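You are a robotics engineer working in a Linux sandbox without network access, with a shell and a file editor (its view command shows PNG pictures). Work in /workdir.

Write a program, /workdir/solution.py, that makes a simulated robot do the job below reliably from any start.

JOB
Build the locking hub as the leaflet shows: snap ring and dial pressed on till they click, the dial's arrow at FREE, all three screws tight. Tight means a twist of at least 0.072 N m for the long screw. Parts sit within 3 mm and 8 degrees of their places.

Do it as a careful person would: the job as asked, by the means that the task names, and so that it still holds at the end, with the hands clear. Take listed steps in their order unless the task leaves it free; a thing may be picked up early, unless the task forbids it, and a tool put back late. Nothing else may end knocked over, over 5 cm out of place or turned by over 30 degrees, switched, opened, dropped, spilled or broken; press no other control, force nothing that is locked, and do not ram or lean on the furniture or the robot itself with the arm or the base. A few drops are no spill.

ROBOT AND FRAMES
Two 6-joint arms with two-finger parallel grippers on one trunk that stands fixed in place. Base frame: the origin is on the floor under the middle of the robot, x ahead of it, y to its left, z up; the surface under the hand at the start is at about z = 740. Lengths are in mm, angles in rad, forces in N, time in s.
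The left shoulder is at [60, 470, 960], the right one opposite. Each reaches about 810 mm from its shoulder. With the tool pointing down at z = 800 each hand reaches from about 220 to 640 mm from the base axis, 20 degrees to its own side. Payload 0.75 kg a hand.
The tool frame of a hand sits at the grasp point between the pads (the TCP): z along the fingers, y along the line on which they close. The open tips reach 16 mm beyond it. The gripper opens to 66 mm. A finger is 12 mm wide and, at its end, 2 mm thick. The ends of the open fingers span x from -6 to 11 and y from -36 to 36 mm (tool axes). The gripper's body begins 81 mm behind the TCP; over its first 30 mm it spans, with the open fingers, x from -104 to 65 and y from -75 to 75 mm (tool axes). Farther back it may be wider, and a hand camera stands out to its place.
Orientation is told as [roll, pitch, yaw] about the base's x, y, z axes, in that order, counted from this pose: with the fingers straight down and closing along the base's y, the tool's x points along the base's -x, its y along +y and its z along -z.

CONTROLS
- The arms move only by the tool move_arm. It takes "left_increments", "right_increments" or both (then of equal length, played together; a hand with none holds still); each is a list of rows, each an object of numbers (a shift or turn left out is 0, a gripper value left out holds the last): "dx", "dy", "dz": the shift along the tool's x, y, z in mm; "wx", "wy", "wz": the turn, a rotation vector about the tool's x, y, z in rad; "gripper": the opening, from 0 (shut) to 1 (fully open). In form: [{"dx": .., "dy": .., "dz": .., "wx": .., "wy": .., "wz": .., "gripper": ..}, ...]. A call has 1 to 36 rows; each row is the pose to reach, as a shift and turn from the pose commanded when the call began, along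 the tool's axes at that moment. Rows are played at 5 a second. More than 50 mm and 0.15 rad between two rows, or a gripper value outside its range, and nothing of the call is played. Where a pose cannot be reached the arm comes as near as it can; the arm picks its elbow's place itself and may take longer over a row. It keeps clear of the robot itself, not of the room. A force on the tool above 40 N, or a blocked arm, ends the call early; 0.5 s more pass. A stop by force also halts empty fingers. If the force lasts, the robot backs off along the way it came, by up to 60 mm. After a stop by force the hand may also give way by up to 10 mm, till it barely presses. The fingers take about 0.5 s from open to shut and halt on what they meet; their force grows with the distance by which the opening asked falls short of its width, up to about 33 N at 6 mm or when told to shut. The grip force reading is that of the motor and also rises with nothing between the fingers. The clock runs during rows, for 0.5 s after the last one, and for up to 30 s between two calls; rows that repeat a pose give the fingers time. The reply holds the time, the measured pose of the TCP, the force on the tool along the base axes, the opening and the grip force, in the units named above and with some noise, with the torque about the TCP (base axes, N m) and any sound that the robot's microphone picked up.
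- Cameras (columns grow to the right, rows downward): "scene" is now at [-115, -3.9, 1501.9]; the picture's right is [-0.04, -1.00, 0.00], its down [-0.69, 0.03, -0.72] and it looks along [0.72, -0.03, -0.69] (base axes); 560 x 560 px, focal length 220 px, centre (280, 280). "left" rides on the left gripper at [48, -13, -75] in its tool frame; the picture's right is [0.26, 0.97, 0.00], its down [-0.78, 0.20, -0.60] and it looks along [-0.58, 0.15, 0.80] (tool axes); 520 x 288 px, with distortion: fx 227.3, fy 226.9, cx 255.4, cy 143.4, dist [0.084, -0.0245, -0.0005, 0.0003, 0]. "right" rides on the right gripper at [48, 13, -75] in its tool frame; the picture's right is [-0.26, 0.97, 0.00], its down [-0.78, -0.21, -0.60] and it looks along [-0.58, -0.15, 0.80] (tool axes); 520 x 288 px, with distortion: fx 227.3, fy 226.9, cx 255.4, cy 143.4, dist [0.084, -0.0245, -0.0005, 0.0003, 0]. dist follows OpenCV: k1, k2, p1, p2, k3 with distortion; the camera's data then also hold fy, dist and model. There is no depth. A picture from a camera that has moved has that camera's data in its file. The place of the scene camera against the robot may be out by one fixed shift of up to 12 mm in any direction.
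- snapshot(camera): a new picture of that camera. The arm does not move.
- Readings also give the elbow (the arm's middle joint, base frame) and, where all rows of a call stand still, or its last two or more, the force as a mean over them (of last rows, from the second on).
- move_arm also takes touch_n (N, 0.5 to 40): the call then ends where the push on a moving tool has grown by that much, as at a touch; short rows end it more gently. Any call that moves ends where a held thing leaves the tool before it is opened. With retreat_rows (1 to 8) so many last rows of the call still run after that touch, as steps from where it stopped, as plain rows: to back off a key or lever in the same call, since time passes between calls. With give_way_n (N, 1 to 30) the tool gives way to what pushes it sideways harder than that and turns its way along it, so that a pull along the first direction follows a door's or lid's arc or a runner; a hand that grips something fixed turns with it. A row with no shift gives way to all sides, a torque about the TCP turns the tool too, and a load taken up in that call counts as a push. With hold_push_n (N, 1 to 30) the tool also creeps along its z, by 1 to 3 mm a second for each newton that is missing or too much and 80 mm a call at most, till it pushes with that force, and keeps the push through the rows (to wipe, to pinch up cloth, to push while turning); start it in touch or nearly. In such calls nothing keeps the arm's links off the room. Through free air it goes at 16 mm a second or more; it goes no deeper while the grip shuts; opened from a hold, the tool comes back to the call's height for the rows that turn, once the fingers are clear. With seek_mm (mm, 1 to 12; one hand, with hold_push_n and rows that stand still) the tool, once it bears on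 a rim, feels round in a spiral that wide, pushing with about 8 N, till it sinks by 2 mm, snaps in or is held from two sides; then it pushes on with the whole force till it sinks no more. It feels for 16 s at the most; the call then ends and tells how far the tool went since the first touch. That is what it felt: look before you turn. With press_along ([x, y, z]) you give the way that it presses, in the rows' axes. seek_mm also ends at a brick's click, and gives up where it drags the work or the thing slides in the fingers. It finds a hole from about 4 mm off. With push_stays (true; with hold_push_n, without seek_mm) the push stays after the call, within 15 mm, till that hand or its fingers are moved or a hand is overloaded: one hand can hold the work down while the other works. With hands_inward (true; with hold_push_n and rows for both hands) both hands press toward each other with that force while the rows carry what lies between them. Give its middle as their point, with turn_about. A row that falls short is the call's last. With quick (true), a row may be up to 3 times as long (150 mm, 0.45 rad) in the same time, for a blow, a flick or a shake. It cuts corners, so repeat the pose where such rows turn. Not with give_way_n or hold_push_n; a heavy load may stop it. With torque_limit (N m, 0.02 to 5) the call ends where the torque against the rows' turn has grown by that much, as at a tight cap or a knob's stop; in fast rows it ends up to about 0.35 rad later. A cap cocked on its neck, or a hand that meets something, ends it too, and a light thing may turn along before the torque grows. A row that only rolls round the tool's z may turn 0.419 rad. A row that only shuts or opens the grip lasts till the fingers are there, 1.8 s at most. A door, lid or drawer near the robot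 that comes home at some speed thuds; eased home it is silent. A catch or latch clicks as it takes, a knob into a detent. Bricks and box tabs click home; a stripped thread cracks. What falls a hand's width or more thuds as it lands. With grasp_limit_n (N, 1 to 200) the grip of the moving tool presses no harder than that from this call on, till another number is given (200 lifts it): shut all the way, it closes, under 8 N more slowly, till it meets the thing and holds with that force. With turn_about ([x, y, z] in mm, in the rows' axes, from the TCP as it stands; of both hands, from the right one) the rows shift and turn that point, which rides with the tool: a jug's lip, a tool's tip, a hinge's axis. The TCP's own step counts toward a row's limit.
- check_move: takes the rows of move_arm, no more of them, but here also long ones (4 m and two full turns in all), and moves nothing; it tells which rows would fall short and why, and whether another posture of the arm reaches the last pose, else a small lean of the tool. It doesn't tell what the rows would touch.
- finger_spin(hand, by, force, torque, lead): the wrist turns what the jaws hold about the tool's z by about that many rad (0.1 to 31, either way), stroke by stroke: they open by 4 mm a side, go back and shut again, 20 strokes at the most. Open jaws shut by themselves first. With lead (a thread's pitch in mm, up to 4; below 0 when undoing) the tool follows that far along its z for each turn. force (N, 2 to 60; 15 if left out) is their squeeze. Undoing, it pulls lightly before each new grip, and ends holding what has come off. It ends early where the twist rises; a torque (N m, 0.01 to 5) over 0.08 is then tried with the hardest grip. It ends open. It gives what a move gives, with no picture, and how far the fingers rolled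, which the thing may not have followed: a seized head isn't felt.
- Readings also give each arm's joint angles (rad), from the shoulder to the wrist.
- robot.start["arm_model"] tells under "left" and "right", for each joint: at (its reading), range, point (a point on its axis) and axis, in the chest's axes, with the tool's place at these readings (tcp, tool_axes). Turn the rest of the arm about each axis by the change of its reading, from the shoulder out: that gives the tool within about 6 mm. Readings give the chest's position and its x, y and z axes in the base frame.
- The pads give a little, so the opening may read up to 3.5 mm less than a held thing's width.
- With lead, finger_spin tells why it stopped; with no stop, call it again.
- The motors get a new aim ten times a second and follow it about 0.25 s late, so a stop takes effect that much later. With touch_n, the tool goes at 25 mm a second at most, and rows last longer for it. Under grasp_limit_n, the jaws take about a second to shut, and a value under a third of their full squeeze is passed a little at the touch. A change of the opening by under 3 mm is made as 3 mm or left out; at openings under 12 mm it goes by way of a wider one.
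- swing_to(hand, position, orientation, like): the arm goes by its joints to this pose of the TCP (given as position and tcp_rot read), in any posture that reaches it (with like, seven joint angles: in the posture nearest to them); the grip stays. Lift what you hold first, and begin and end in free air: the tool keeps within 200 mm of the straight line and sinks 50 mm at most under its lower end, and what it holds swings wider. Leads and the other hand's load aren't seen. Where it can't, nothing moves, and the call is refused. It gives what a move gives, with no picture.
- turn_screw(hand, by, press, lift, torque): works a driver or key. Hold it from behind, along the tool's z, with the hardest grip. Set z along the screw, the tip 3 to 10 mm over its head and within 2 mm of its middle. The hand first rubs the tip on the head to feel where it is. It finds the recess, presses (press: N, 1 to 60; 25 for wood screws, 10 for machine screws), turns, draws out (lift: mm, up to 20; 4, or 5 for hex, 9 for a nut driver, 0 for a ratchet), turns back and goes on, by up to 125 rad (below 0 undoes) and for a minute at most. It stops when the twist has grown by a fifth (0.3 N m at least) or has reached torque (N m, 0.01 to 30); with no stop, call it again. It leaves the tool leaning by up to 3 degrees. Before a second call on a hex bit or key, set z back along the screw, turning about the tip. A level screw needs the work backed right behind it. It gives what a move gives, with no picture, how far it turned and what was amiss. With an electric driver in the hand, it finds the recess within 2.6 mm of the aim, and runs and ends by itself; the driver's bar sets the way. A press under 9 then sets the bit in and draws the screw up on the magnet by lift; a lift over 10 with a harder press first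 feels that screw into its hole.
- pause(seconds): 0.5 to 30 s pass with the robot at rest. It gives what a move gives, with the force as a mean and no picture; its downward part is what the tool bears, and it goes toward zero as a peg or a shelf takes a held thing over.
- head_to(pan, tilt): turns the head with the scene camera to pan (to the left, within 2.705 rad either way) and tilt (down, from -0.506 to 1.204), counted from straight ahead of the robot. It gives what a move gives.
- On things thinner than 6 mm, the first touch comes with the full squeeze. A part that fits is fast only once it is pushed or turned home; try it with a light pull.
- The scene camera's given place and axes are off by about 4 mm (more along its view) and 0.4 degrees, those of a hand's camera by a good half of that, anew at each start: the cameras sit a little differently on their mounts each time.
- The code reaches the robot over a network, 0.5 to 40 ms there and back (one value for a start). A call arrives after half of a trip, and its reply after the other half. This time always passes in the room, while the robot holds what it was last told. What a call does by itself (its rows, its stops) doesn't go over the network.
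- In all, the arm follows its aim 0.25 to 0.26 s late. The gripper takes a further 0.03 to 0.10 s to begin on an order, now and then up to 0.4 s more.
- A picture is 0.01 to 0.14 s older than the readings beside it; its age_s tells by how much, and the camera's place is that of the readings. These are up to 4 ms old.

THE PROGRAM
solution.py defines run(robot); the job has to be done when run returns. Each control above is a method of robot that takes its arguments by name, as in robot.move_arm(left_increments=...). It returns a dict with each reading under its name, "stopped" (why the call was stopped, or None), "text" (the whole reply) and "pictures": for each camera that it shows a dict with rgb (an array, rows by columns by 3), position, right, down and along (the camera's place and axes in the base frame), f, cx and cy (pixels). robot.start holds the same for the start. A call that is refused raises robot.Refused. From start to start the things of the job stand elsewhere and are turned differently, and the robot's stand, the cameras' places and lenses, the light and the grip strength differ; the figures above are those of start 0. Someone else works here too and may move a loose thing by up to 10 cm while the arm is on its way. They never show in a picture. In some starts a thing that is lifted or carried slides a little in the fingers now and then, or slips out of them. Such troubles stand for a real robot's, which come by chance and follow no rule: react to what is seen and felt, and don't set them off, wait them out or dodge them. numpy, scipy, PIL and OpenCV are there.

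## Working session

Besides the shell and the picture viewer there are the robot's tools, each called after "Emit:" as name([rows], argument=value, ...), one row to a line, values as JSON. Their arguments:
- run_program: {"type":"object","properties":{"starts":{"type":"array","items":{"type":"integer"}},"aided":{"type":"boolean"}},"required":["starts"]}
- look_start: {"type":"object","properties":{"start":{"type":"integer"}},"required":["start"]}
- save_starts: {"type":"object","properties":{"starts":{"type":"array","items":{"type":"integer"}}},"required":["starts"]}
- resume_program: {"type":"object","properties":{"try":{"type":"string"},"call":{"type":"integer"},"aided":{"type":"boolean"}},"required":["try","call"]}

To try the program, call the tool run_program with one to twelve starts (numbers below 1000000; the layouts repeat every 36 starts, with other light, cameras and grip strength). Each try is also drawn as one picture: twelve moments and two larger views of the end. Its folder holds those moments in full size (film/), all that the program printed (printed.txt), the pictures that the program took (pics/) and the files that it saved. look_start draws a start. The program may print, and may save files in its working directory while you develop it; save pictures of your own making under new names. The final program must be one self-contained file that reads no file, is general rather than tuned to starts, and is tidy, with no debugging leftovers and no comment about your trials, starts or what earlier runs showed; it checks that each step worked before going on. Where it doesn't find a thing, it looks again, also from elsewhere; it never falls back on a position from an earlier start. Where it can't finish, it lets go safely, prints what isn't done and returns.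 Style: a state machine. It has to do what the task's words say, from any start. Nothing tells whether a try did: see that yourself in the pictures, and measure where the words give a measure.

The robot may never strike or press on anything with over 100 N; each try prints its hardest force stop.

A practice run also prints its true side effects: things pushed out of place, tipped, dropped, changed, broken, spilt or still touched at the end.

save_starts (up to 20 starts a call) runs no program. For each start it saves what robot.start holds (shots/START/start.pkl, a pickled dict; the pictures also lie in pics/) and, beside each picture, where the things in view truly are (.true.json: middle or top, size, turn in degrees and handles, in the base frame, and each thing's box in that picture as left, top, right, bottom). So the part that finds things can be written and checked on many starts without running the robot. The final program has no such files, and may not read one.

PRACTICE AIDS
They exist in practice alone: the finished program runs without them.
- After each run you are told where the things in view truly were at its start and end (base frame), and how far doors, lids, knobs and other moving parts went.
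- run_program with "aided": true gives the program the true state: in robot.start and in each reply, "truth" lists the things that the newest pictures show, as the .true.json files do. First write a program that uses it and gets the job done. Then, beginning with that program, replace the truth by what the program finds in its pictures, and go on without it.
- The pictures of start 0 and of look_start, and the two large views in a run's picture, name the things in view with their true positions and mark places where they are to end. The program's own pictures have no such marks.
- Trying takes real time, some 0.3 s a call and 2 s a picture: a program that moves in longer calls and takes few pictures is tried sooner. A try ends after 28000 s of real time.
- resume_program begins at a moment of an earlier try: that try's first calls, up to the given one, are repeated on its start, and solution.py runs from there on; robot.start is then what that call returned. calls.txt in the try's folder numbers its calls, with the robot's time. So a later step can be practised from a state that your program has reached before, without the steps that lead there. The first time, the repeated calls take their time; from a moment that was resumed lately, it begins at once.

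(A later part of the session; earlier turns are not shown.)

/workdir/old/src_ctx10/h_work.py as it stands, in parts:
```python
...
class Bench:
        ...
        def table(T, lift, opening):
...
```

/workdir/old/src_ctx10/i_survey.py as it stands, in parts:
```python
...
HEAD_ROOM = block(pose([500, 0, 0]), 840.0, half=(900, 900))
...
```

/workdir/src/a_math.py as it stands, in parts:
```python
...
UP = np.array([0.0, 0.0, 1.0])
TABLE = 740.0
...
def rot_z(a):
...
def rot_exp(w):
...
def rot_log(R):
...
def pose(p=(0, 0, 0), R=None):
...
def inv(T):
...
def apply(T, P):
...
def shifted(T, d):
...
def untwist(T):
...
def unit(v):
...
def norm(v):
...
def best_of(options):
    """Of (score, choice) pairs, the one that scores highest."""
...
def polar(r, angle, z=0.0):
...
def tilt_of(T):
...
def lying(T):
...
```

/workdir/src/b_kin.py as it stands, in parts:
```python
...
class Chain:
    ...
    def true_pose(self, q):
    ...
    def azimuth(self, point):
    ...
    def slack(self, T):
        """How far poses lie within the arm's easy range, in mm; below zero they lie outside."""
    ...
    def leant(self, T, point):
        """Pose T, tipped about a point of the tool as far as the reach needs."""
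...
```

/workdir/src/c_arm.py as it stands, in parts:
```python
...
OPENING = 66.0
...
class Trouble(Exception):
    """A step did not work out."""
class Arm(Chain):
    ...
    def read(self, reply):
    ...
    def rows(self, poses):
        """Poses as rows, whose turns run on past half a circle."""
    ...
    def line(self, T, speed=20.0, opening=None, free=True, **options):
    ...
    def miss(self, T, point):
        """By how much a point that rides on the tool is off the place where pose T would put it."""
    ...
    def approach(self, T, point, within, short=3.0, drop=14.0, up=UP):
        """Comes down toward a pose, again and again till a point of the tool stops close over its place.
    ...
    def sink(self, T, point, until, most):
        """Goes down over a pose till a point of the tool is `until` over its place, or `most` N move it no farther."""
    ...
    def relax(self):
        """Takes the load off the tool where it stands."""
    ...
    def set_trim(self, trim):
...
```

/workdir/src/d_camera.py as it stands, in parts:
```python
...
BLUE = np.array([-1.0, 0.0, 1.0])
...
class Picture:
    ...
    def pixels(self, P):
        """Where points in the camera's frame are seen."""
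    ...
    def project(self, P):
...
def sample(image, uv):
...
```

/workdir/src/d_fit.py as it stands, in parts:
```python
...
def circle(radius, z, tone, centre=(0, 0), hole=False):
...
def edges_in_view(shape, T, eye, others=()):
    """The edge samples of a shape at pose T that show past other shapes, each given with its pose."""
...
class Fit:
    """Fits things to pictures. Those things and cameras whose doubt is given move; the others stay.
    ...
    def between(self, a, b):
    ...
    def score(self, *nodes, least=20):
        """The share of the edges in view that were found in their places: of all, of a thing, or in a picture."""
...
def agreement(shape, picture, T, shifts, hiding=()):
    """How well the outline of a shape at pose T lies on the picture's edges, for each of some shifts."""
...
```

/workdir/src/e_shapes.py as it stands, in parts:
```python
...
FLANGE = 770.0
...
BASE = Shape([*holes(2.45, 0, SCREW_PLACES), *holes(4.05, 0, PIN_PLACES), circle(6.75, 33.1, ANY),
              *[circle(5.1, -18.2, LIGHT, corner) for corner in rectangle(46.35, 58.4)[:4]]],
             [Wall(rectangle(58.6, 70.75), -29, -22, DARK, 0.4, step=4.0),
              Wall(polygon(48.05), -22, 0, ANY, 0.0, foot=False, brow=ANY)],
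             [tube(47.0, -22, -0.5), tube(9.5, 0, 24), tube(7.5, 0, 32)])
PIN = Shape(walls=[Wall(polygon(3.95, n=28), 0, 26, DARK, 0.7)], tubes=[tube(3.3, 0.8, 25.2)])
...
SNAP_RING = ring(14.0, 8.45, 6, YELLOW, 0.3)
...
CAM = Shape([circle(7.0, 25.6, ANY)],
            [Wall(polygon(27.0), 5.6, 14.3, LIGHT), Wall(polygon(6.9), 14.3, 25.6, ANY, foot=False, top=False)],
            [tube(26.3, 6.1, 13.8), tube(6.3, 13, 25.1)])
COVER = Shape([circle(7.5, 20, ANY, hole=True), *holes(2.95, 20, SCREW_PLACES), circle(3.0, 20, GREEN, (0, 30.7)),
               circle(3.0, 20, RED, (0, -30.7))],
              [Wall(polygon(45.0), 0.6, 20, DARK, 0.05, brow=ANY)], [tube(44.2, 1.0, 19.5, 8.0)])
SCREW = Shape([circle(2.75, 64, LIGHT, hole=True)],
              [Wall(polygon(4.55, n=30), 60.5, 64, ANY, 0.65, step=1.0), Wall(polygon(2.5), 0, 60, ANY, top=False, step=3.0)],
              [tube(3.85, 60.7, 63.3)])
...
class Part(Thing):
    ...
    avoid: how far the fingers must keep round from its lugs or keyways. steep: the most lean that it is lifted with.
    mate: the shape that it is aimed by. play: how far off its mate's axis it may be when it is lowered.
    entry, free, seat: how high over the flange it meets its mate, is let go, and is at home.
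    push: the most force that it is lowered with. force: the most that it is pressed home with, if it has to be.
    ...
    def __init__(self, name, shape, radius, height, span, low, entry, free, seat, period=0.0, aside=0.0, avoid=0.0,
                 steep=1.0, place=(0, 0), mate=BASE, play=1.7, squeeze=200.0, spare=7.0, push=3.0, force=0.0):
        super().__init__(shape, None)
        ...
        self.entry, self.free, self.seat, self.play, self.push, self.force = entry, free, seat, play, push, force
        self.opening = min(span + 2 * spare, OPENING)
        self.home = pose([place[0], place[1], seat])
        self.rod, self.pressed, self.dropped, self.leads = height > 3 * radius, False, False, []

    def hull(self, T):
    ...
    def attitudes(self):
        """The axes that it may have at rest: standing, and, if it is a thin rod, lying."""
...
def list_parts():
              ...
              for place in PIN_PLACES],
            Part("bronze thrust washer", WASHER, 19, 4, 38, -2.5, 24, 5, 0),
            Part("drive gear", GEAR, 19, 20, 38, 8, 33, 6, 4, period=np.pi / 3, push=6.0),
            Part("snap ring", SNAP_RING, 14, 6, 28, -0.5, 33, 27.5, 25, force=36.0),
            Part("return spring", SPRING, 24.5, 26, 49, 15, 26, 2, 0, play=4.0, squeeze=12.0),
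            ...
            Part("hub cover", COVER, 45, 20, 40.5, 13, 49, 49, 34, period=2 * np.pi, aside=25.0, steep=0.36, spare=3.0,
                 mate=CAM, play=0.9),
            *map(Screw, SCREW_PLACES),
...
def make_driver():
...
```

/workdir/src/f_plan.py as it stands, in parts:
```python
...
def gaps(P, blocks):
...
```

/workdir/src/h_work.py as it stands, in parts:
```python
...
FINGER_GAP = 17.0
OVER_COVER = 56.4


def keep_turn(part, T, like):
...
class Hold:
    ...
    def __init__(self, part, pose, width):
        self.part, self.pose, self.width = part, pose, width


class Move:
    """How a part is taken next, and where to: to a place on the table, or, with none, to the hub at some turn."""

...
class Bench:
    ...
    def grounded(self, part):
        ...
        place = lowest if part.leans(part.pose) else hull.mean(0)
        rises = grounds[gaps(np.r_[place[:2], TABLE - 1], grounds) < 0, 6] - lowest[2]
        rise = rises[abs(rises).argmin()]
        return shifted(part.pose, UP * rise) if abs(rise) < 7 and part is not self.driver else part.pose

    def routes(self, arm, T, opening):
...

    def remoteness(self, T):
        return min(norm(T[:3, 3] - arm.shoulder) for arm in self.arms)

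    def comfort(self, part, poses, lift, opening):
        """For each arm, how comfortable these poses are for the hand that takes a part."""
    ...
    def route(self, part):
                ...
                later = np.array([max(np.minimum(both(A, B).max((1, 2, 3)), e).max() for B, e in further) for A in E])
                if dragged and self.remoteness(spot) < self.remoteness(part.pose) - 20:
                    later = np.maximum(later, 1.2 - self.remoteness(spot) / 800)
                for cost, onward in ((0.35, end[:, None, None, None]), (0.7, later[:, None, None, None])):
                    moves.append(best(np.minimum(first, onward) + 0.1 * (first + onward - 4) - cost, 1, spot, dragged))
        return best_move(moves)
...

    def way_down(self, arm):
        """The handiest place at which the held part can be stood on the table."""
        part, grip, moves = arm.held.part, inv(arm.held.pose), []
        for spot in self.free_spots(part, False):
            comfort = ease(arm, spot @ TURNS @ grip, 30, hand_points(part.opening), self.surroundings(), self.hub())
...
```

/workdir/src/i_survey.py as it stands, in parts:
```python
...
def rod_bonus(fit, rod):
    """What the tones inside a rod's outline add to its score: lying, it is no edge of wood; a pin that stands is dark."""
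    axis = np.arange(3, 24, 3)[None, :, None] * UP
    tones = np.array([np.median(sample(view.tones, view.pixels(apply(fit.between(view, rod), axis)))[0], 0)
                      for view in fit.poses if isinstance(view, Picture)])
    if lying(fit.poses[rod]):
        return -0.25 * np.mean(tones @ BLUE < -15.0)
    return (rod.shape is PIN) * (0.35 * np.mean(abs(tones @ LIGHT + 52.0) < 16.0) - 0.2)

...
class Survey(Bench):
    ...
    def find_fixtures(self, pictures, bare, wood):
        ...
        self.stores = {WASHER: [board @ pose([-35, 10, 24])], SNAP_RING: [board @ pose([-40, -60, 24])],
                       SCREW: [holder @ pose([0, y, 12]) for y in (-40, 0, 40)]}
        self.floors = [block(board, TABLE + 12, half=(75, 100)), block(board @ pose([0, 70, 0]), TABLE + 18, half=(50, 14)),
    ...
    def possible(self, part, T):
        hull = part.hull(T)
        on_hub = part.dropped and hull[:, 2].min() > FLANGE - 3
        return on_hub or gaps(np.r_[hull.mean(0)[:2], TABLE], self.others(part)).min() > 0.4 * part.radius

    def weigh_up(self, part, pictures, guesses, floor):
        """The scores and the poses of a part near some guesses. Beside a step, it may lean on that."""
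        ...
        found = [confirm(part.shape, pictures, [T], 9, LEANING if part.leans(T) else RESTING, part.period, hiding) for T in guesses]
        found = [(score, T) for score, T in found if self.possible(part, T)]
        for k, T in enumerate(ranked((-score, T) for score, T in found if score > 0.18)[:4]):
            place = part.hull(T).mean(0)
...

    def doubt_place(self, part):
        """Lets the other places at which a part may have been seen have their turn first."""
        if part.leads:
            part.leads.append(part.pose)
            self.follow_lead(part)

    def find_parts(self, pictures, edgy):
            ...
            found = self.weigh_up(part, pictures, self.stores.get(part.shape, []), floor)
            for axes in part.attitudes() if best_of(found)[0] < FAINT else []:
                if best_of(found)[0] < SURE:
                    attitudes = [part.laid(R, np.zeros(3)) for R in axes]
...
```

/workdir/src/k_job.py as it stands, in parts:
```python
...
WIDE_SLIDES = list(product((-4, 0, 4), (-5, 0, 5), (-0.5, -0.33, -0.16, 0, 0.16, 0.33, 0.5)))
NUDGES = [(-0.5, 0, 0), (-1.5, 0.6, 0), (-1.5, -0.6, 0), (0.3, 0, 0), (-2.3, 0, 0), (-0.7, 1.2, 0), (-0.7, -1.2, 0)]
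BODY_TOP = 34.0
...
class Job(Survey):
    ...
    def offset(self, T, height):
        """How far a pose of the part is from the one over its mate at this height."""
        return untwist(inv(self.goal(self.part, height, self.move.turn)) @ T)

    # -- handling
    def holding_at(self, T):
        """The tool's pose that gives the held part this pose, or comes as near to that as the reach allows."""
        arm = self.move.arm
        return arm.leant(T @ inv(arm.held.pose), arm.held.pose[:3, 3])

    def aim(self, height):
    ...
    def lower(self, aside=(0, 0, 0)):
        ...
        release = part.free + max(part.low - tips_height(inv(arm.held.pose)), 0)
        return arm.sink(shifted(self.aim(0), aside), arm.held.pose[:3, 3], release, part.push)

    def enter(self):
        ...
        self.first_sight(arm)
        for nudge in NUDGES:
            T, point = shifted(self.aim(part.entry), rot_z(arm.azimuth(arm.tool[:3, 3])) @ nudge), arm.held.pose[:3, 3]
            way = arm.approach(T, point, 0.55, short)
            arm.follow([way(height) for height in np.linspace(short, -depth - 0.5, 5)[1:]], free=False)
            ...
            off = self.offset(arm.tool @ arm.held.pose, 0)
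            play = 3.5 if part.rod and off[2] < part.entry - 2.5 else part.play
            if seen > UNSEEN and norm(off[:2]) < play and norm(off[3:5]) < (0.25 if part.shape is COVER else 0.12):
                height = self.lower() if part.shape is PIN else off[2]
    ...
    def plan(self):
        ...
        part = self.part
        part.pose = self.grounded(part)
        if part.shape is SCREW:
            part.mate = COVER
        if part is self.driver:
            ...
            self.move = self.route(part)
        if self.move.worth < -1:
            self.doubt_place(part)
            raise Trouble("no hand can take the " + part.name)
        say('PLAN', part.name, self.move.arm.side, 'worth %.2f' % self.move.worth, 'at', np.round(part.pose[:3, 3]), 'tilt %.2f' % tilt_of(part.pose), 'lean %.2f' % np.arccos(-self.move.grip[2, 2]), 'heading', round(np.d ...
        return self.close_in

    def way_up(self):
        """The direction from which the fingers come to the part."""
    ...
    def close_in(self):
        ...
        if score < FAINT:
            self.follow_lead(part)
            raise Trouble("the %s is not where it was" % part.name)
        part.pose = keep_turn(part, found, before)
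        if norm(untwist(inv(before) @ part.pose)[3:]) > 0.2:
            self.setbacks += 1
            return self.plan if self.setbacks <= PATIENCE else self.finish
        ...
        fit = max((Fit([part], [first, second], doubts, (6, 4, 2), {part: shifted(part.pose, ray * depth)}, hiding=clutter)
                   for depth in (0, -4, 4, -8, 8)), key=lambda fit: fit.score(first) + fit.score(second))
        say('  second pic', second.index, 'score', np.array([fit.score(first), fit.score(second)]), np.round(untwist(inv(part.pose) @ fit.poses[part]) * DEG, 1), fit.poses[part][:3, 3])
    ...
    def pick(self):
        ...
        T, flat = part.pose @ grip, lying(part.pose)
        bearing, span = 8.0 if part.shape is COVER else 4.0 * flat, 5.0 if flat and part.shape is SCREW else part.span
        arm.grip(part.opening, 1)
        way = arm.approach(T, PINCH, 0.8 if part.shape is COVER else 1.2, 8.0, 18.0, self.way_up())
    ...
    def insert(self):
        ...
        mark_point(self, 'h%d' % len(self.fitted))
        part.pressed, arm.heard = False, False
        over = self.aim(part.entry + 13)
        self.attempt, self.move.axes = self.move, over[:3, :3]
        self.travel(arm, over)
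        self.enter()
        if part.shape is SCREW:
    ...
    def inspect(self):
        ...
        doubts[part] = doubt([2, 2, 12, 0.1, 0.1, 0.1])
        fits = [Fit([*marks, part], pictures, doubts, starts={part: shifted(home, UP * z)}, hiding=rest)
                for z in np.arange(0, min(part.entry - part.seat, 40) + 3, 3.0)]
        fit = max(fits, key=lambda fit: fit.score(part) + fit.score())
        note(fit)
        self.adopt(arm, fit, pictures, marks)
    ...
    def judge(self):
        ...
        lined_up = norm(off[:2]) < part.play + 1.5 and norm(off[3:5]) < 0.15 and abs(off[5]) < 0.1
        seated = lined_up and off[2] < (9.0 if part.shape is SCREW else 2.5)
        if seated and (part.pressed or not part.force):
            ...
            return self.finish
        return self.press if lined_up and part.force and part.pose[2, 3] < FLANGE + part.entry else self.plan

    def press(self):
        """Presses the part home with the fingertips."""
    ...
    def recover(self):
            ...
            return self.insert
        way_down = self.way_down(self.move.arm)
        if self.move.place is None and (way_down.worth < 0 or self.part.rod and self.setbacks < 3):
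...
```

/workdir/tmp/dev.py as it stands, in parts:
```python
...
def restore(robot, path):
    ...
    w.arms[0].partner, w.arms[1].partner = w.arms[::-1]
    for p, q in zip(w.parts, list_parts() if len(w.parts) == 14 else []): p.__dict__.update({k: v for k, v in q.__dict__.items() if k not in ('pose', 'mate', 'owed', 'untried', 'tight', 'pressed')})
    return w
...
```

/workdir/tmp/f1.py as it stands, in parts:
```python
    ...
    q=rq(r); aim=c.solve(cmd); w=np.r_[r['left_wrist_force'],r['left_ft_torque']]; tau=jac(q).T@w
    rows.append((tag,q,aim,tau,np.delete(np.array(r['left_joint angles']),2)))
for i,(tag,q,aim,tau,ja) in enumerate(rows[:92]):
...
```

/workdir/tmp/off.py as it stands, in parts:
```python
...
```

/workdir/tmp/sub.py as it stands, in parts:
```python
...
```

View /workdir/tmp/v.png

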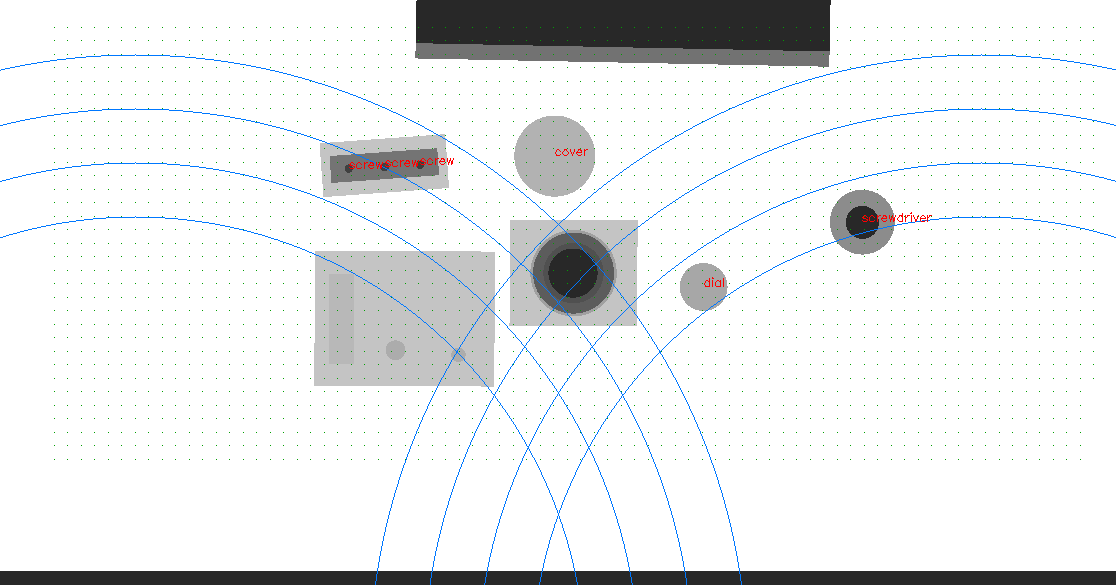

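```bash
cd /workdir; cp -r src old/src_ctx13; cat > tmp/e1.py <<'E'
exec(open('/workdir/tmp/sub.py').read())
# ---- shapes
f='src/e_shapes.py'
sub(f,'''    mate: the shape that it is aimed by. play: how far off its mate's axis it may be when it is lowered.
''','''    mate: the shape that it is aimed by. nose: how far above its underside it meets that.
    play, sway: how far off its mate's axis, and how far tilted, it may be when it is lowered.
''')
sub(f,'''                 steep=1.0, place=(0, 0), mate=BASE, play=1.7, squeeze=200.0, spare=7.0, push=3.0, force=0.0):''',
'''                 steep=1.0, place=(0, 0), mate=BASE, nose=0.0, play=1.7, sway=0.12, squeeze=200.0, spare=7.0, push=3.0,
                 force=0.0):''')
sub(f,'''        self.opening = min(span + 2 * spare, OPENING)
        self.home = pose([place[0], place[1], seat])
        self.rod, self.pressed, self.dropped, self.leads = height > 3 * radius, False, False, []
''','''        self.opening, self.lowest, self.nose, self.sway = min(span + 2 * spare, OPENING), low, pose(UP * nose), sway
        self.home, self.rod = pose([place[0], place[1], seat]), height > 3 * radius
        self.pressed, self.dropped, self.coaxed, self.leads, self.doubted = False, False, 0, [], []
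''')
sub(f,'''38, -2.5, 24, 5, 0),''','''38, -2.5, 24, 5, 0, sway=0.3),''')
sub(f,'''27.5, 25, force=36.0),''','''27.5, 25, sway=0.3, force=36.0),''')
sub(f,'''mate=CAM, play=0.9),''','''mate=CAM, nose=17.0, play=0.9, sway=0.25),''')
# ---- survey
f='src/i_survey.py'
sub(f,'''    """What the tones inside a rod's outline add to its score: lying, it is no edge of wood; a pin that stands is dark."""
    axis = np.arange(3, 24, 3)[None, :, None] * UP
    tones = np.array([np.median(sample(view.tones, view.pixels(apply(fit.between(view, rod), axis)))[0], 0)
                      for view in fit.poses if isinstance(view, Picture)])
    if lying(fit.poses[rod]):
        return -0.25 * np.mean(tones @ BLUE < -15.0)
''','''    """What adds to a rod's score: lying, it is not of wood and its edges end with it; a pin that stands is dark."""
    views = {view: view.pose @ fit.between(view, rod) for view in fit.poses if isinstance(view, Picture)}
    axis = np.arange(3, 24, 3)[None, :, None] * UP
    tones = np.array([np.median(sample(view.tones, view.project(apply(T, axis)))[0], 0) for view, T in views.items()])
    if lying(fit.poses[rod]):
        length = rod.shape.tubes[0, 5] + 4.0
        onward = np.mean([agreement(rod.shape, view, T, np.outer([-length, length], T[:3, 2])) for view, T in views.items()], 0)
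        return -0.25 * np.mean(tones @ BLUE < -15.0) - 0.7 * max(onward.max() - 0.15, 0)
''')
sub(f,'''                       SCREW: [holder @ pose([0, y, 12]) for y in (-40, 0, 40)]}''',
'''                       PIN: [board @ pose([x, 69.6, 12]) for x in (-35.4, 35.4)],
                       SCREW: [holder @ pose([0, y, 12]) for y in (-40, 0, 40)]}''')
sub(f,'''        found = [(score, T) for score, T in found if self.possible(part, T)]
''','''        found = [(score + self.credit(part, T), T) for score, T in found if self.possible(part, T)]
''')
sub(f,'''    def weigh_up(self''','''    def in_store(self, part, T):
        return any(norm((T - store)[:3, 3]) < 9 and not lying(T) for store in self.stores.get(part.shape, []))

    def credit(self, part, T):
        """What adds to the score of a part's pose: that its store is there, less the times that it was doubted there."""
        return 0.15 * self.in_store(part, T) - 0.12 * sum(norm((part.hull(T).mean(0) - place)[:2]) < 10 for place in part.doubted)

    def weigh_up(self''')
sub(f,'''    def doubt_place(self, part):
        """Lets the other places at which a part may have been seen have their turn first."""
        if part.leads:
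            part.leads.append(part.pose)
            self.follow_lead(part)
''','''    def doubt_place(self, part, gone=False):
        """Lets the other places at which a part may have been seen have their turn, and this one last or not at all."""
        part.doubted += [part.hull(part.pose).mean(0)] * part.rod
        part.leads += [part.pose] * (not gone)
        self.follow_lead(part)
''')
sub(f,'''            for axes in part.attitudes() if best_of(found)[0] < FAINT else []:
''','''            for axes in part.attitudes():
''')
# ---- bench
f='src/h_work.py'
sub(f,'''        rises = grounds[gaps(np.r_[place[:2], TABLE - 1], grounds) < 0, 6] - lowest[2]
        rise = rises[abs(rises).argmin()]
        return shifted(part.pose, UP * rise) if abs(rise) < 7 and part is not self.driver else part.pose
''','''        rises = grounds[gaps(np.r_[place[:2], TABLE - 1], grounds) < 0, 6] - lowest[2]
        rise = min(rises[rises > rises.max() - 7], key=abs)
        return shifted(part.pose, UP * rise) if -7 < rise < 10 and part is not self.driver else part.pose
''')
sub(f,'''    def remoteness(self, T):
        return min(norm(T[:3, 3] - arm.shoulder) for arm in self.arms)

''','')
sub(f,'''                if dragged and self.remoteness(spot) < self.remoteness(part.pose) - 20:
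                    later = np.maximum(later, 1.2 - self.remoteness(spot) / 800)
                for cost, onward in ((0.35, end[:, None, None, None]), (0.7, later[:, None, None, None])):
''','''                toil = dragged * norm((spot - part.pose)[:2, 3]) / 1000
                for cost, onward in ((0.35 + toil, end[:, None, None, None]), (0.7 + toil, later[:, None, None, None])):
''')
sub(f,'''    def way_down(self, arm):
        """The handiest place at which the held part can be stood on the table."""
        part, grip, moves = arm.held.part, inv(arm.held.pose), []
''','''    def shoving(self, part):
        """For a part that no hand can take: the push with the shut fingertips that leaves it best placed."""
        start, points, moves = part.pose, hand_points(0.0), []
        others, own = self.blocks(part), [self.outline(part)]
        for way in (polar(1.0, angle) for angle in HEADINGS[::2]):
            rooms = gaps(start[:3, 3] + np.outer([0, 20, 40, SHOVE + 5], way), others[1:]).min(1) - part.radius
            if rooms.min() < min(rooms[0] - 2.0, 6.0):
                continue
            touch, strokes = part.hull(start).mean(0) * [1, 1, 0] + UP * (start[2, 3] + min(part.height / 2, 7.0)), []
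            for arm, turn, lean in product(self.arms, (0, 0.35, -0.35, 0.7, -0.7), LEANS):
                T = pinch_pose(touch, arm.azimuth(touch) + turn, lean)
                poses = np.array([shifted(T, -way * back) for back in np.arange(part.radius, part.radius + 60, 2.0)])
                T = poses[(clearance(poses, points, own) > 8.0).argmax()]
                comfort = ease(arm, np.array([T, shifted(T, way * SHOVE / 2), shifted(T, way * SHOVE)]), 20, points, others, own[:0] + self.hub())
                strokes.append(Move(comfort.min() - 0.3 * lean if comfort.min() >= 0 else -9.0, arm, inv(start) @ T,
                                    place=shifted(start, way * (SHOVE - 9.0)), dragged=True))
            move = best_move(strokes)
            if move.worth > -1:
                part.pose = move.place
                remoteness = min(norm(part.pose[:3, 3] - arm.shoulder) for arm in self.arms)
                move.worth, part.pose = max(self.route(part).worth, 0) + 0.1 * move.worth - remoteness / 1000, start
                moves.append(move)
        return best_move(moves)

    def way_down(self, arm, grip):
        """The handiest place at which the held part can be stood on the table with this grip."""
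        part, moves = arm.held.part, []
''')
sub(f,'''OVER_COVER = 56.4
''','''OVER_COVER = 56.4
SHOVE = 56.0
''')
sub(f,'''        self.part, self.pose, self.width = part, pose, width
''','''        self.part, self.pose, self.width = part, pose, width

    def nose(self):
        return (self.pose @ self.part.nose)[:3, 3]
''')
sub(f,"others, own[:0] + self.hub())","others, self.hub())")
# ---- job
f='src/k_job.py'
sub(f,'''        return untwist(inv(self.goal(self.part, height, self.move.turn)) @ T)
''','''        return untwist(inv(self.goal(self.part, height, self.move.turn) @ self.part.nose) @ T @ self.part.nose)
''')
sub(f,'''        arm = self.move.arm
        return arm.leant(T @ inv(arm.held.pose), arm.held.pose[:3, 3])
''','''        arm, held = self.move.arm, self.move.arm.held
        pivot = rot_log((held.pose @ self.move.grip)[:3, :3])
        noses = [pose(held.nose(), rot_exp(-share * pivot) @ held.pose[:3, :3]) for share in np.linspace(0, 1, 9)]
        poses = [arm.leant(T @ held.part.nose @ inv(nose), held.nose()) for nose in noses]
        return next((S for S in poses if arm.slack(S) > -20), poses[0])
''')
sub(f,'''        return arm.sink(shifted(self.aim(0), aside), arm.held.pose[:3, 3], release, part.push)
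''','''        T = shifted(self.aim(part.entry), np.array(aside) - UP * part.entry)
        return arm.sink(T, arm.held.nose(), release, part.push)
''')
sub(f,'''        for nudge in NUDGES:
            T, point = shifted(self.aim(part.entry), rot_z(arm.azimuth(arm.tool[:3, 3])) @ nudge), arm.held.pose[:3, 3]
''','''        for k, nudge in enumerate(min(depth / 2, 1) * NUDGES):
            T, point = shifted(self.aim(part.entry), rot_z(arm.azimuth(arm.tool[:3, 3])) @ nudge), arm.held.nose()
''')
sub(f,'''else part.play
            if seen > UNSEEN and norm(off[:2]) < play and norm(off[3:5]) < (0.25 if part.shape is COVER else 0.12):''',
'''else part.play + 0.12 * k
            if seen > UNSEEN and norm(off[:2]) < play and norm(off[3:5]) < part.sway:''')
sub(f,'''NUDGES = [(-0.5, 0, 0), (-1.5, 0.6, 0), (-1.5, -0.6, 0), (0.3, 0, 0), (-2.3, 0, 0), (-0.7, 1.2, 0), (-0.7, -1.2, 0)]''',
'''NUDGES = np.array([(-0.5, 0, 0), (-1.5, 0.6, 0), (-1.5, -0.6, 0), (0.3, 0, 0), (-2.3, 0, 0), (-0.7, 1.2, 0), (-0.7, -1.2, 0)])''')
sub(f,'''        part.pose = self.grounded(part)
        if part.shape is SCREW:''','''        part.pose = self.grounded(part)
        part.low = part.lowest if self.in_store(part, part.pose) else max(part.lowest, 0.8)
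        if part.shape is SCREW:''')
sub(f,'''        if self.move.worth < -1:
            self.doubt_place(part)
            raise Trouble("no hand can take the " + part.name)
''','''        if self.move.worth < -1:
            return self.shove
''')
sub(f,'''    def way_up(self):''','''    def shove(self):
        """Pushes a part that no hand can take to where one can."""
        part = self.part
        loose = part.pose[2, 3] < FLANGE - 5 and part is not self.driver and not self.in_store(part, part.pose)
        move = self.shoving(part) if loose and not part.leads else NO_MOVE
        if move.worth < -1:
            self.doubt_place(part)
            raise Trouble("no hand can take the " + part.name)
        say('SHOVE', part.name, move.arm.side, 'worth %.2f' % move.worth, part.pose[:3, 3], move.place[:3, 3], 'lean %.2f' % np.arccos(-move.grip[2, 2]))
        arm, T = move.arm, part.pose @ move.grip
        self.use(arm)
        arm.set_trim(np.eye(4))
        self.travel(arm, shifted(T, UP * 20), 0.0)
        arm.line(T, 5.0)
        arm.line(shifted(T, SHOVE * unit((move.place - part.pose)[:3, 3])), 5.0, free=False)
        arm.line(shifted(arm.tool, -8 * unit((move.place - part.pose)[:3, 3])), 4.0)
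        arm.rise(30)
        part.pose = move.place
        self.setbacks += 1
        return self.choose

    def way_up(self):''')
sub(f,'''            self.follow_lead(part)
            raise Trouble("the %s is not where it was" % part.name)
        part.pose = keep_turn(part, found, before)
        if norm(untwist(inv(before) @ part.pose)[3:]) > 0.2:
''','''            self.doubt_place(part, gone=True)
            raise Trouble("the %s is not where it was" % part.name)
        part.pose = keep_turn(part, found, before)
        change = untwist(inv(before) @ part.pose)
        if norm(change[3:]) > 0.2 or norm(change[:2]) > 10:
''')
sub(f,"for depth in (0, -4, 4, -8, 8))","for depth in np.arange(-16, 17, 4))")
sub(f,'''        bearing, span = 8.0 if part.shape is COVER else 4.0 * flat, 5.0 if flat and part.shape is SCREW else part.span
''','''        bearing = 8.0 if part.shape is COVER else 4.0 * (flat or part.low > part.lowest)
        span = 5.0 if flat and part.shape is SCREW else part.span
''')
sub(f,'''        part.pressed, arm.heard = False, False
        over = self.aim(part.entry + 13)
        self.attempt, self.move.axes = self.move, over[:3, :3]
        self.travel(arm, over)
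''','''        part.pressed, part.coaxed, arm.heard, self.attempt = False, 0, False, self.move
        self.move.axes = (self.goal(part, 0, self.move.turn) @ self.move.grip)[:3, :3]
        self.travel(arm, self.aim(part.entry + 13))
''')
sub(f,'''        fits = [Fit([*marks, part], pictures, doubts, starts={part: shifted(home, UP * z)}, hiding=rest)
                for z in np.arange(0, min(part.entry - part.seat, 40) + 3, 3.0)]
        fit = max(fits, key=lambda fit: fit.score(part) + fit.score())
''','''        level = [shifted(home, UP * z) for z in np.arange(0, min(part.entry - part.seat, 40) + 3, 3.0)]
        hanging = [level[max(len(level) - k, 0)] @ pose(R=R) for R in TILTS[:8] for k in (2, 4) if not part.rod]
        fit = max((Fit([*marks, part], pictures, doubts, starts={part: start}, hiding=rest) for start in level + hanging),
                  key=lambda fit: fit.score(part) + fit.score())
''')
sub(f,"off[2] < (9.0 if part.shape is SCREW else 2.5)","off[2] < (9.0 if part.shape is SCREW else 4.5 if self.move.arm.heard else 2.5)")
sub(f,'''        return self.press if lined_up and part.force and part.pose[2, 3] < FLANGE + part.entry else self.plan

''','''        if lined_up and part.force and part.pose[2, 3] < FLANGE + part.entry - 3 * (part.shape is SNAP_RING):
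            return self.press
        return self.coax if part.sway > 0.2 and norm(off[:2]) < 7 and part.coaxed < 3 else self.plan

    def coax(self):
        """Draws a ring or the cover, which hangs on its mate, toward its high side with the shut fingertips."""
        arm, part, R = self.move.arm, self.part, self.move.axes
        centre, tip = apply(part.pose, [0, 0, part.height]), fingertip(R)
        way = unit(((self.goal(part, 0) - part.pose @ part.nose)[:3, 3] - 20 * part.pose[:3, 2]) * [1, 1, 0])
        T = pose([*centre[:2], max(centre[2], FLANGE + 33)] - R @ tip, R)
        self.travel(arm, shifted(T, UP * 16), 0.0)
        arm.approach(T, tip, 0.8)
        for place in (T, shifted(T, way * (part.shape.tubes[0, 3] + 3.0))):
            arm.line(shifted(place, UP * arm.miss(place, tip)[2]), 2.0, free=False)
            arm.sink(place, tip, -12.0, 3.0)
            arm.relax()
        arm.rise(22)
        part.coaxed += 1
        return self.inspect

''')
sub(f,"way_down = self.way_down(self.move.arm)","way_down = self.way_down(self.move.arm, inv(self.move.arm.held.pose) if self.part.rod else self.move.grip)")
E
python3 tmp/e1.py && sed -i "s/'tight', 'pressed')}/'tight', 'pressed', 'low')}/" tmp/dev.py && ./b.sh tmp/x23.py; cat tmp/sv.py
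```

```text
built
# survey data: w, pictures, truth = load_survey(run)
exec(open('/workdir/tmp/off.py').read())
SRUNS=['048_start1']+['049_start%d'%k for k in (0,2,5,6,8,10,11,13,14,17,18)]
def load_survey(run):
    w=load_ck(run,'s'); P=stream(rundir(run)+'/pics.pkl'); pics=[]; truth=[]
    for k,e in enumerate(P):
        for t in e['truth'] or []:
            if not any(u['name']==t['name'] and norm(np.array(u['centre'])-t['centre'])<5 for u in truth): truth.append(t)
        if k<2: continue
        arm=w.arms[e['side']=='right']; p=newpic(e); p.pose=arm.true_pose(e['q'])@arm.mount; p.index=k; p.side=e['side']; pics.append(p)
    _c.clear()
    return w,pics,truth
AT=pickle.load(open('/workdir/tmp/alltruth.pkl','rb'))
def fresh(r):
    """a new Job with fixtures found; pictures; full truth; offset of the world"""
    old,pics,truth=load_survey(r)
    w=Job.__new__(Job); w.arms=old.arms; w.base=old.base; w.sightings=old.sightings
    w.parts, w.driver, w.fitted = list_parts(), make_driver(), []
    w.floors, w.holders, w.tall = [], {}, [HEAD_ROOM]; w.setbacks, w.chance = 0, np.random.default_rng(0); w.stores={}; w.ghosts=[]
    w.part=w.move=w.attempt=None; w.post=np.zeros(3)
    bare,wood,edgy=table_maps(pics,w.base.pose[:3,3]); ok=w.find_fixtures(pics,bare,wood)
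    truth=AT[int(r.split('start')[1])][1]
    OFF=np.r_[w.found[0][:2,3]-tpose([t for t in truth if t['name']=='gear board'][0])[:2,3],0]
    return w,pics,edgy,truth,OFF
```

```bash
cd /workdir; cat > tmp/e2.py <<'E'
exec(open('/workdir/tmp/sub.py').read())
f='src/i_survey.py'
sub(f,'''        part.leads += [part.pose] * (not gone)
        self.follow_lead(part)
''','''        if part.leads or gone:
            part.leads += [part.pose] * (not gone)
            self.follow_lead(part)
''')
E
python3 tmp/e2.py; cat > tmp/t8.py <<'E'
# offline survey on the pictures of a full run: t8.py run_start,run_start
exec(open('/workdir/tmp/sv.py').read())
def say(*a): pass
for r in sys.argv[1].split(','):
    old=load_ck(r,'c0'); P=[]
    for k,e in enumerate(stream(rundir(r)+'/pics.pkl')):
        P.append(e)
        if k>60: break
    idx=[k for k,e in enumerate(P) if e['tool'][2,3]>935 and k>8][:34]
    pics=[]
    for k in idx:
        e=P[k]; arm=old.arms[e['side']=='right']; arm.set_trim(np.eye(4)); p=newpic(e); p.pose=arm.true_pose(e['q'])@arm.mount; p.index=k; p.side=e['side']; pics.append(p)
    w=Job.__new__(Job); w.arms=old.arms; w.base=old.base; w.sightings=old.sightings
    w.parts, w.driver, w.fitted = list_parts(), make_driver(), []
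    w.floors, w.holders, w.tall = [], {}, [HEAD_ROOM]; w.setbacks, w.chance = 0, np.random.default_rng(0); w.stores={}
    bare,wood,edgy=table_maps(pics,w.base.pose[:3,3]); ok=w.find_fixtures(pics,bare,wood)
    truth=AT[int(r.split('start')[1])%36][1]
    OFF=np.r_[w.found[0][:2,3]-tpose([t for t in truth if t['name']=='gear board'][0])[:2,3],0]
    t1=time.time(); print(r,len(pics),ok); w.find_parts(pics,edgy)
    for p in (*w.parts,w.driver):
        ts=[t for t in truth if t['name']==p.name]
        def err(T):
            c=p.hull(T).mean(0)-OFF; t=min(ts,key=lambda t:norm(c-t['centre'])); return c-t['centre'],t
        s=''
        if p.pose is not None:
            e,t=err(p.pose); s='err %s tilt %d/%d'%(np.round(e),np.degrees(tilt_of(p.pose)),t['tilt'])
            s+=' leads %s'%[round(norm(err(T)[0])) for T in p.leads]
        bad=p.pose is None or norm(e)>11
        if bad or p.shape is PIN or p.score<0.6: print('  ','BAD' if bad else '',p.name,'%.2f'%p.score,s)
    print('  t %.1f'%(time.time()-t1),flush=True)
E
export OMP_NUM_THREADS=1 OPENBLAS_NUM_THREADS=1; (python3 tmp/t8.py 053_start36,053_start38,053_start5,053_start1,053_start3,053_start4 > tmp/o1.txt 2>&1 &  python3 tmp/t8.py 053_start6,053_start7,053_start9,053_start10,053_start14,053_start17 > tmp/o2.txt 2>&1; wait); cat tmp/o1.txt tmp/o2.txt
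```

```text
053_start36 32 True
    dowel pin 0.99 err [-2.  0.  0.] tilt 0/0 leads []
   BAD dowel pin 0.74 err [-28. -27.  -8.] tilt 89/0 leads [2, 73, 40]
  t 100.0
053_start38 34 True
    dowel pin 1.09 err [-2.  1.  2.] tilt 0/0 leads []
    dowel pin 0.64 err [-1.  0. -1.] tilt 0/0 leads [72, 305, 11, 86]
  t 44.9
053_start5 32 True
    dowel pin 0.98 err [1. 1. 1.] tilt 0/0 leads []
   BAD dowel pin 0.74 err [ 163. -109.  -17.] tilt 90/0 leads [4, 281, 166]
    clutch ring 0.58 err [ 6.  0. -1.] tilt 0/0 leads []
  t 43.0
053_start1 32 True
    dowel pin 0.91 err [-3.  3.  0.] tilt 0/0 leads []
    dowel pin 0.93 err [-1.  1.  1.] tilt 89/90 leads [77, 173]
  t 52.0
Traceback (most recent call last):
  File "/workdir/tmp/t8.py", line 17, in <module>
    truth=AT[int(r.split('start')[1])%36][1]
          ~~^^^^^^^^^^^^^^^^^^^^^^^^^^^^^
KeyError: 3
053_start6 32 True
    dowel pin 1.12 err [-1.  1.  2.] tilt 0/0 leads []
    dowel pin 0.81 err [-4.  1. -1.] tilt 0/0 leads []
    stubby screwdriver 0.57 err [ 2.  2. -5.] tilt 0/84 leads []
  t 45.8
Traceback (most recent call last):
  File "/workdir/tmp/t8.py", line 17, in <module>
    truth=AT[int(r.split('start')[1])%36][1]
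          ~~^^^^^^^^^^^^^^^^^^^^^^^^^^^^^
KeyError: 7
```

```bash
cd /workdir; cat > tmp/t8b.py <<'E'
src=open('/workdir/tmp/t8.py').read().split("    t1=time.time()")[0]
exec(src+'''
    w.parts=[p for p in old.parts]; w.driver=old.driver; w.holders=old.holders
    pin=old.parts[1]; T=pin.pose; print(r, T[:3,3], T[:3,2], old.base.pose[:3,3], apply(inv(old.base.pose),apply(T,[0,0,13])))
    rb=rod_bonus; last=[]
    def rod_bonus(fit,rod):
        b=rb(fit,rod); views = {view: view.pose @ fit.between(view, rod) for view in fit.poses if isinstance(view, Picture)}
        on=[agreement(rod.shape, view, S, np.outer([-29,0,29], S[:3, 2])) for view, S in views.items()]
        print('  score %.2f bonus %.2f'%(fit.score(),b), np.mean(on,0), apply(inv(old.base.pose),apply(fit.poses[rod],[0,0,13]))); last.append(views); return b
    print(confirm(PIN,pics,[T],9,RESTING,0,[Clutter(w.blocks(pin))])[0])
    tiles=[]
    for view,S in last[-1].items():
        uv=view.project(apply(S,[0,0,13])).astype(int); im=cv2.resize(np.ascontiguousarray(P[view.index]['pic']['rgb'][...,::-1]),None,fx=4,fy=4,interpolation=cv2.INTER_CUBIC)
        for p in view.project(apply(S,edges_in_view(PIN,S,view.pose[:3,3])[:,:3])): cv2.circle(im,tuple((p*4+1.5).astype(int).tolist()),1,(0,0,255),-1)
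        im=np.pad(im,((130,130),(130,130),(0,0))); tiles.append(im[uv[1]*4:uv[1]*4+260,uv[0]*4:uv[0]*4+260])
    rows.append(np.hstack((tiles+[tiles[0]*0]*5)[:5])); rod_bonus=rb
'''.replace('rows.append','globals().setdefault("rows",[]).append'))
cv2.imwrite('/workdir/tmp/v.png',np.vstack(rows))
E
export OMP_NUM_THREADS=1 OPENBLAS_NUM_THREADS=1; python3 tmp/t8b.py 053_start36,053_start5
```

```text
053_start36 [441.24 -22.93 745.41] [0.01 1.   0.  ] [497.69 -66.47 770.  ] [-56.59  56.27 -24.59]
  score 0.88 bonus -0.15 [ 0.37  0.58 -0.04] [-55.77  56.21 -25.03]
  score 0.88 bonus -0.15 [ 0.37  0.59 -0.04] [-55.77  56.24 -25.08]
0.7305818951670656
053_start5 [551.8   35.43 748.57] [-0.04  1.   -0.  ] [497.97  -9.53 770.  ] [ 53.91  57.42 -21.45]
  score 0.82 bonus -0.08 [ 0.26  0.57 -0.04] [ 53.87  57.27 -22.51]
  score 0.79 bonus -0.08 [ 0.27  0.56 -0.04] [ 53.8   57.25 -22.57]
0.7447837502305248
```

View /workdir/tmp/v.png

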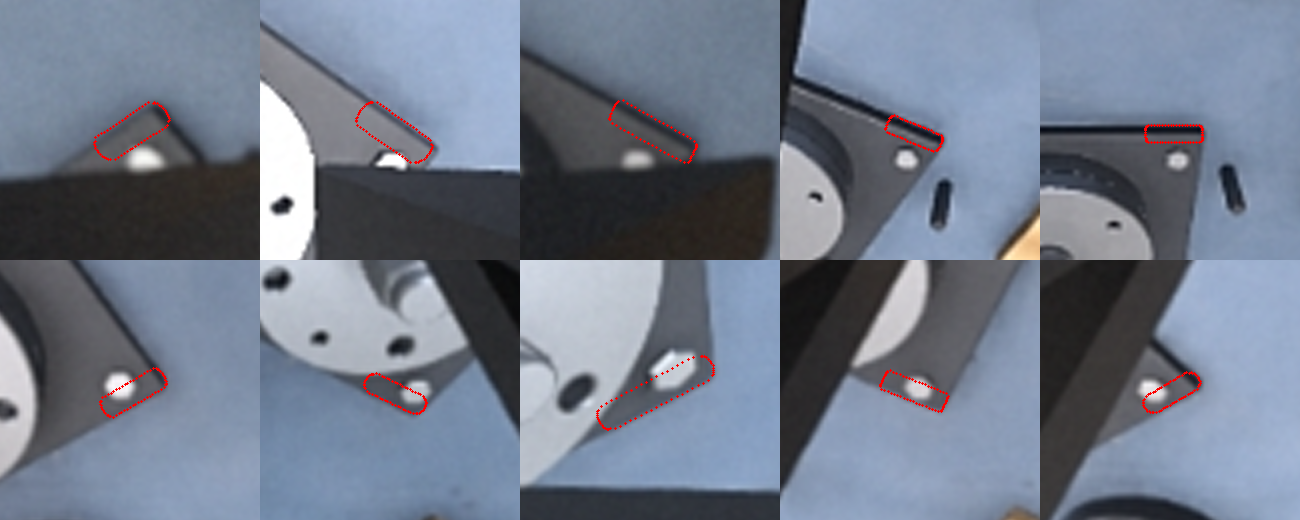

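```bash
cd /workdir; cat > tmp/e2.py <<'E'
exec(open('/workdir/tmp/sub.py').read())
f='src/i_survey.py'
sub(f,'''        hull = part.hull(T)
        on_hub =''','''        hull = part.hull(T)
        if lying(T) and gaps(hull.mean(0), self.grounds()[1:]).min() < 1.5:
            return False
        on_hub =''')
sub(f,"- 0.7 * max(onward.max() - 0.15, 0)","- max(onward.max() - 0.12, 0)")
E
python3 tmp/e2.py; python3 - <<'E'
import pickle,json,glob
AT=pickle.load(open('/workdir/tmp/alltruth.pkl','rb')); print(sorted(AT)); print(AT[0][1][0])
E
cat > tmp/at.py <<'E'
exec(open('/workdir/tmp/env.py').read())
AT=pickle.load(open('/workdir/tmp/alltruth.pkl','rb'))
for k in (3,4,7,9):
    truth=[]
    for i,e in enumerate(stream(rundir('053_start%d'%k)+'/pics.pkl')):
        if i>48: break
        for t in e['truth'] or []:
            if not any(u['name']==t['name'] and norm(np.array(u['centre'])-t['centre'])<5 for u in truth): truth.append(t)
    AT[k]=(None,truth); print(k,len(truth))
pickle.dump(AT,open('/workdir/tmp/alltruth.pkl','wb'))
E
export OMP_NUM_THREADS=1 OPENBLAS_NUM_THREADS=1; python3 tmp/at.py; (python3 tmp/t8.py 053_start36,053_start38,053_start5,053_start1,053_start3,053_start4 > tmp/o1.txt 2>&1 &  python3 tmp/t8.py 053_start7,053_start9,053_start10,053_start14,053_start17 > tmp/o2.txt 2>&1; wait); cat tmp/o1.txt tmp/o2.txt
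```

```text
[0, 1, 2, 5, 6, 8, 10, 11, 13, 14, 17, 18]
{'name': 'dowel pin', 'centre': [429.0, 261.0, 765.0], 'size': [8.0, 8.0, 26.0], 'yaw': 70.0, 'tilt': 0, 'foot_top_z': [752.0, 778.0]}
3 19
4 19
7 20
9 19
053_start36 32 True
    dowel pin 0.99 err [-2.  0.  0.] tilt 0/0 leads []
    dowel pin 0.68 err [-2.  2.  0.] tilt 0/0 leads [40]
  t 127.9
053_start38 34 True
    dowel pin 1.09 err [-2.  1.  2.] tilt 0/0 leads []
    dowel pin 0.64 err [-1.  0. -1.] tilt 0/0 leads [305, 86]
  t 55.9
053_start5 32 True
    dowel pin 0.98 err [1. 1. 1.] tilt 0/0 leads []
    dowel pin 0.65 err [-1. -4. -1.] tilt 90/90 leads [166, 349]
    clutch ring 0.58 err [ 6.  0. -1.] tilt 0/0 leads []
  t 56.1
053_start1 32 True
    dowel pin 0.91 err [-3.  3.  0.] tilt 0/0 leads []
    dowel pin 0.93 err [-1.  1.  1.] tilt 89/90 leads []
  t 49.6
053_start3 32 True
    dowel pin 1.12 err [-1.  1.  2.] tilt 0/0 leads [1]
    dowel pin 1.02 err [-0. -0.  1.] tilt 0/0 leads []
  t 42.0
053_start4 32 True
    dowel pin 0.83 err [-2. -0.  0.] tilt 0/0 leads [2]
    dowel pin 0.78 err [-1.  2. -0.] tilt 0/0 leads [52, 208]
  t 93.7
053_start7 32 True
    dowel pin 1.15 err [-0.  1.  1.] tilt 0/0 leads [3]
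    dowel pin 1.09 err [-2.  1.  3.] tilt 0/0 leads []
    clutch ring 0.59 err [ 2. -1. -0.] tilt 0/0 leads []
    stubby screwdriver 0.58 err [-1.  4. -3.] tilt 0/84 leads []
  t 46.8
053_start9 32 True
    dowel pin 1.15 err [-1. -2.  1.] tilt 0/0 leads [3]
    dowel pin 1.08 err [ 1. -0.  3.] tilt 0/0 leads []
   BAD nylon cam 0.77 err [-12.  -2.  -0.] tilt 0/0 leads []
  t 90.4
053_start10 32 True
    dowel pin 1.04 err [-2.  2.  4.] tilt 0/0 leads [4]
    dowel pin 0.98 err [-3.  2.  2.] tilt 0/0 leads []
  t 45.0
053_start14 32 True
    dowel pin 1.15 err [0. 4. 0.] tilt 0/0 leads [4]
    dowel pin 0.92 err [-1.  2.  3.] tilt 0/0 leads []
    stubby screwdriver 0.52 err [ 2.  6. -3.] tilt 0/84 leads []
  t 48.3
053_start17 32 True
    dowel pin 0.95 err [-2.  1.  3.] tilt 0/0 leads [2]
    dowel pin 0.94 err [-1.  2.  1.] tilt 0/0 leads []
    long screw 0.54 err [-4.  2.  0.] tilt 0/0 leads [348, 48, 470, 222]
  t 64.3
```

```bash
cd /workdir; cat tmp/t7.py; python3 - <<'E'
import pickle
s=pickle.load(open('/workdir/shots/0/start.pkl','rb'))
m=s['arm_model']['right']
print([ (j['range']) for j in (m['joints'] if 'joints' in m else m)] if not isinstance(m,list) else m)
AT=pickle.load(open('/workdir/tmp/alltruth.pkl','rb'))
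for k in sorted(AT):
    d=[t for t in AT[k][1] if 'screwdriver' in t['name']]; print(k,[ (t['name'],t['centre']) for t in d][:2])
E
```

```text
exec(open('/workdir/tmp/off.py').read())
def say(*a): pass
runs=['048_start1']+['049_start%d'%k for k in (6,10,11,14,2)]
for r in runs:
    w=load_ck(r,'found')
    for p in (*w.parts,w.driver): p.dropped=False
    d=w.driver; d.entry, d.free = 60, 59.5
    for part in w.parts[:-1]:
        if part.shape is SCREW: part.mate=COVER
        part.pose=w.goal(part,part.seat,0); w.fitted.append(part)
    arm=w.arms[1]; blocks=w.surroundings(d)
    print(r,w.base.pose[:2,3].round(),'driver',d.pose[:3,3].round(), 'offs', arm.offsets[6:].round())
    for lean in np.arange(0.5,1.51,0.1):
        grips=np.array([grip_pose(d,h,lean) for h in HEADINGS])
        c=ease(arm,d.pose@grips,50,hand_points(d.opening),blocks,w.hub())
        arcs=[round(np.degrees(SWING_STEP*len(longest_arc(arm,swing(arm,w.goal(s,63),grips[0]),hand_points(d.span),blocks)))) for s in w.slack_screws()]
        print('   lean %.1f'%lean,'pick headings',(c>0).sum()*10,'arcs',arcs)Traceback (most recent call last):
  File "<stdin>", line 4, in <module>
TypeError: string indices must be integers, not 'str'
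```

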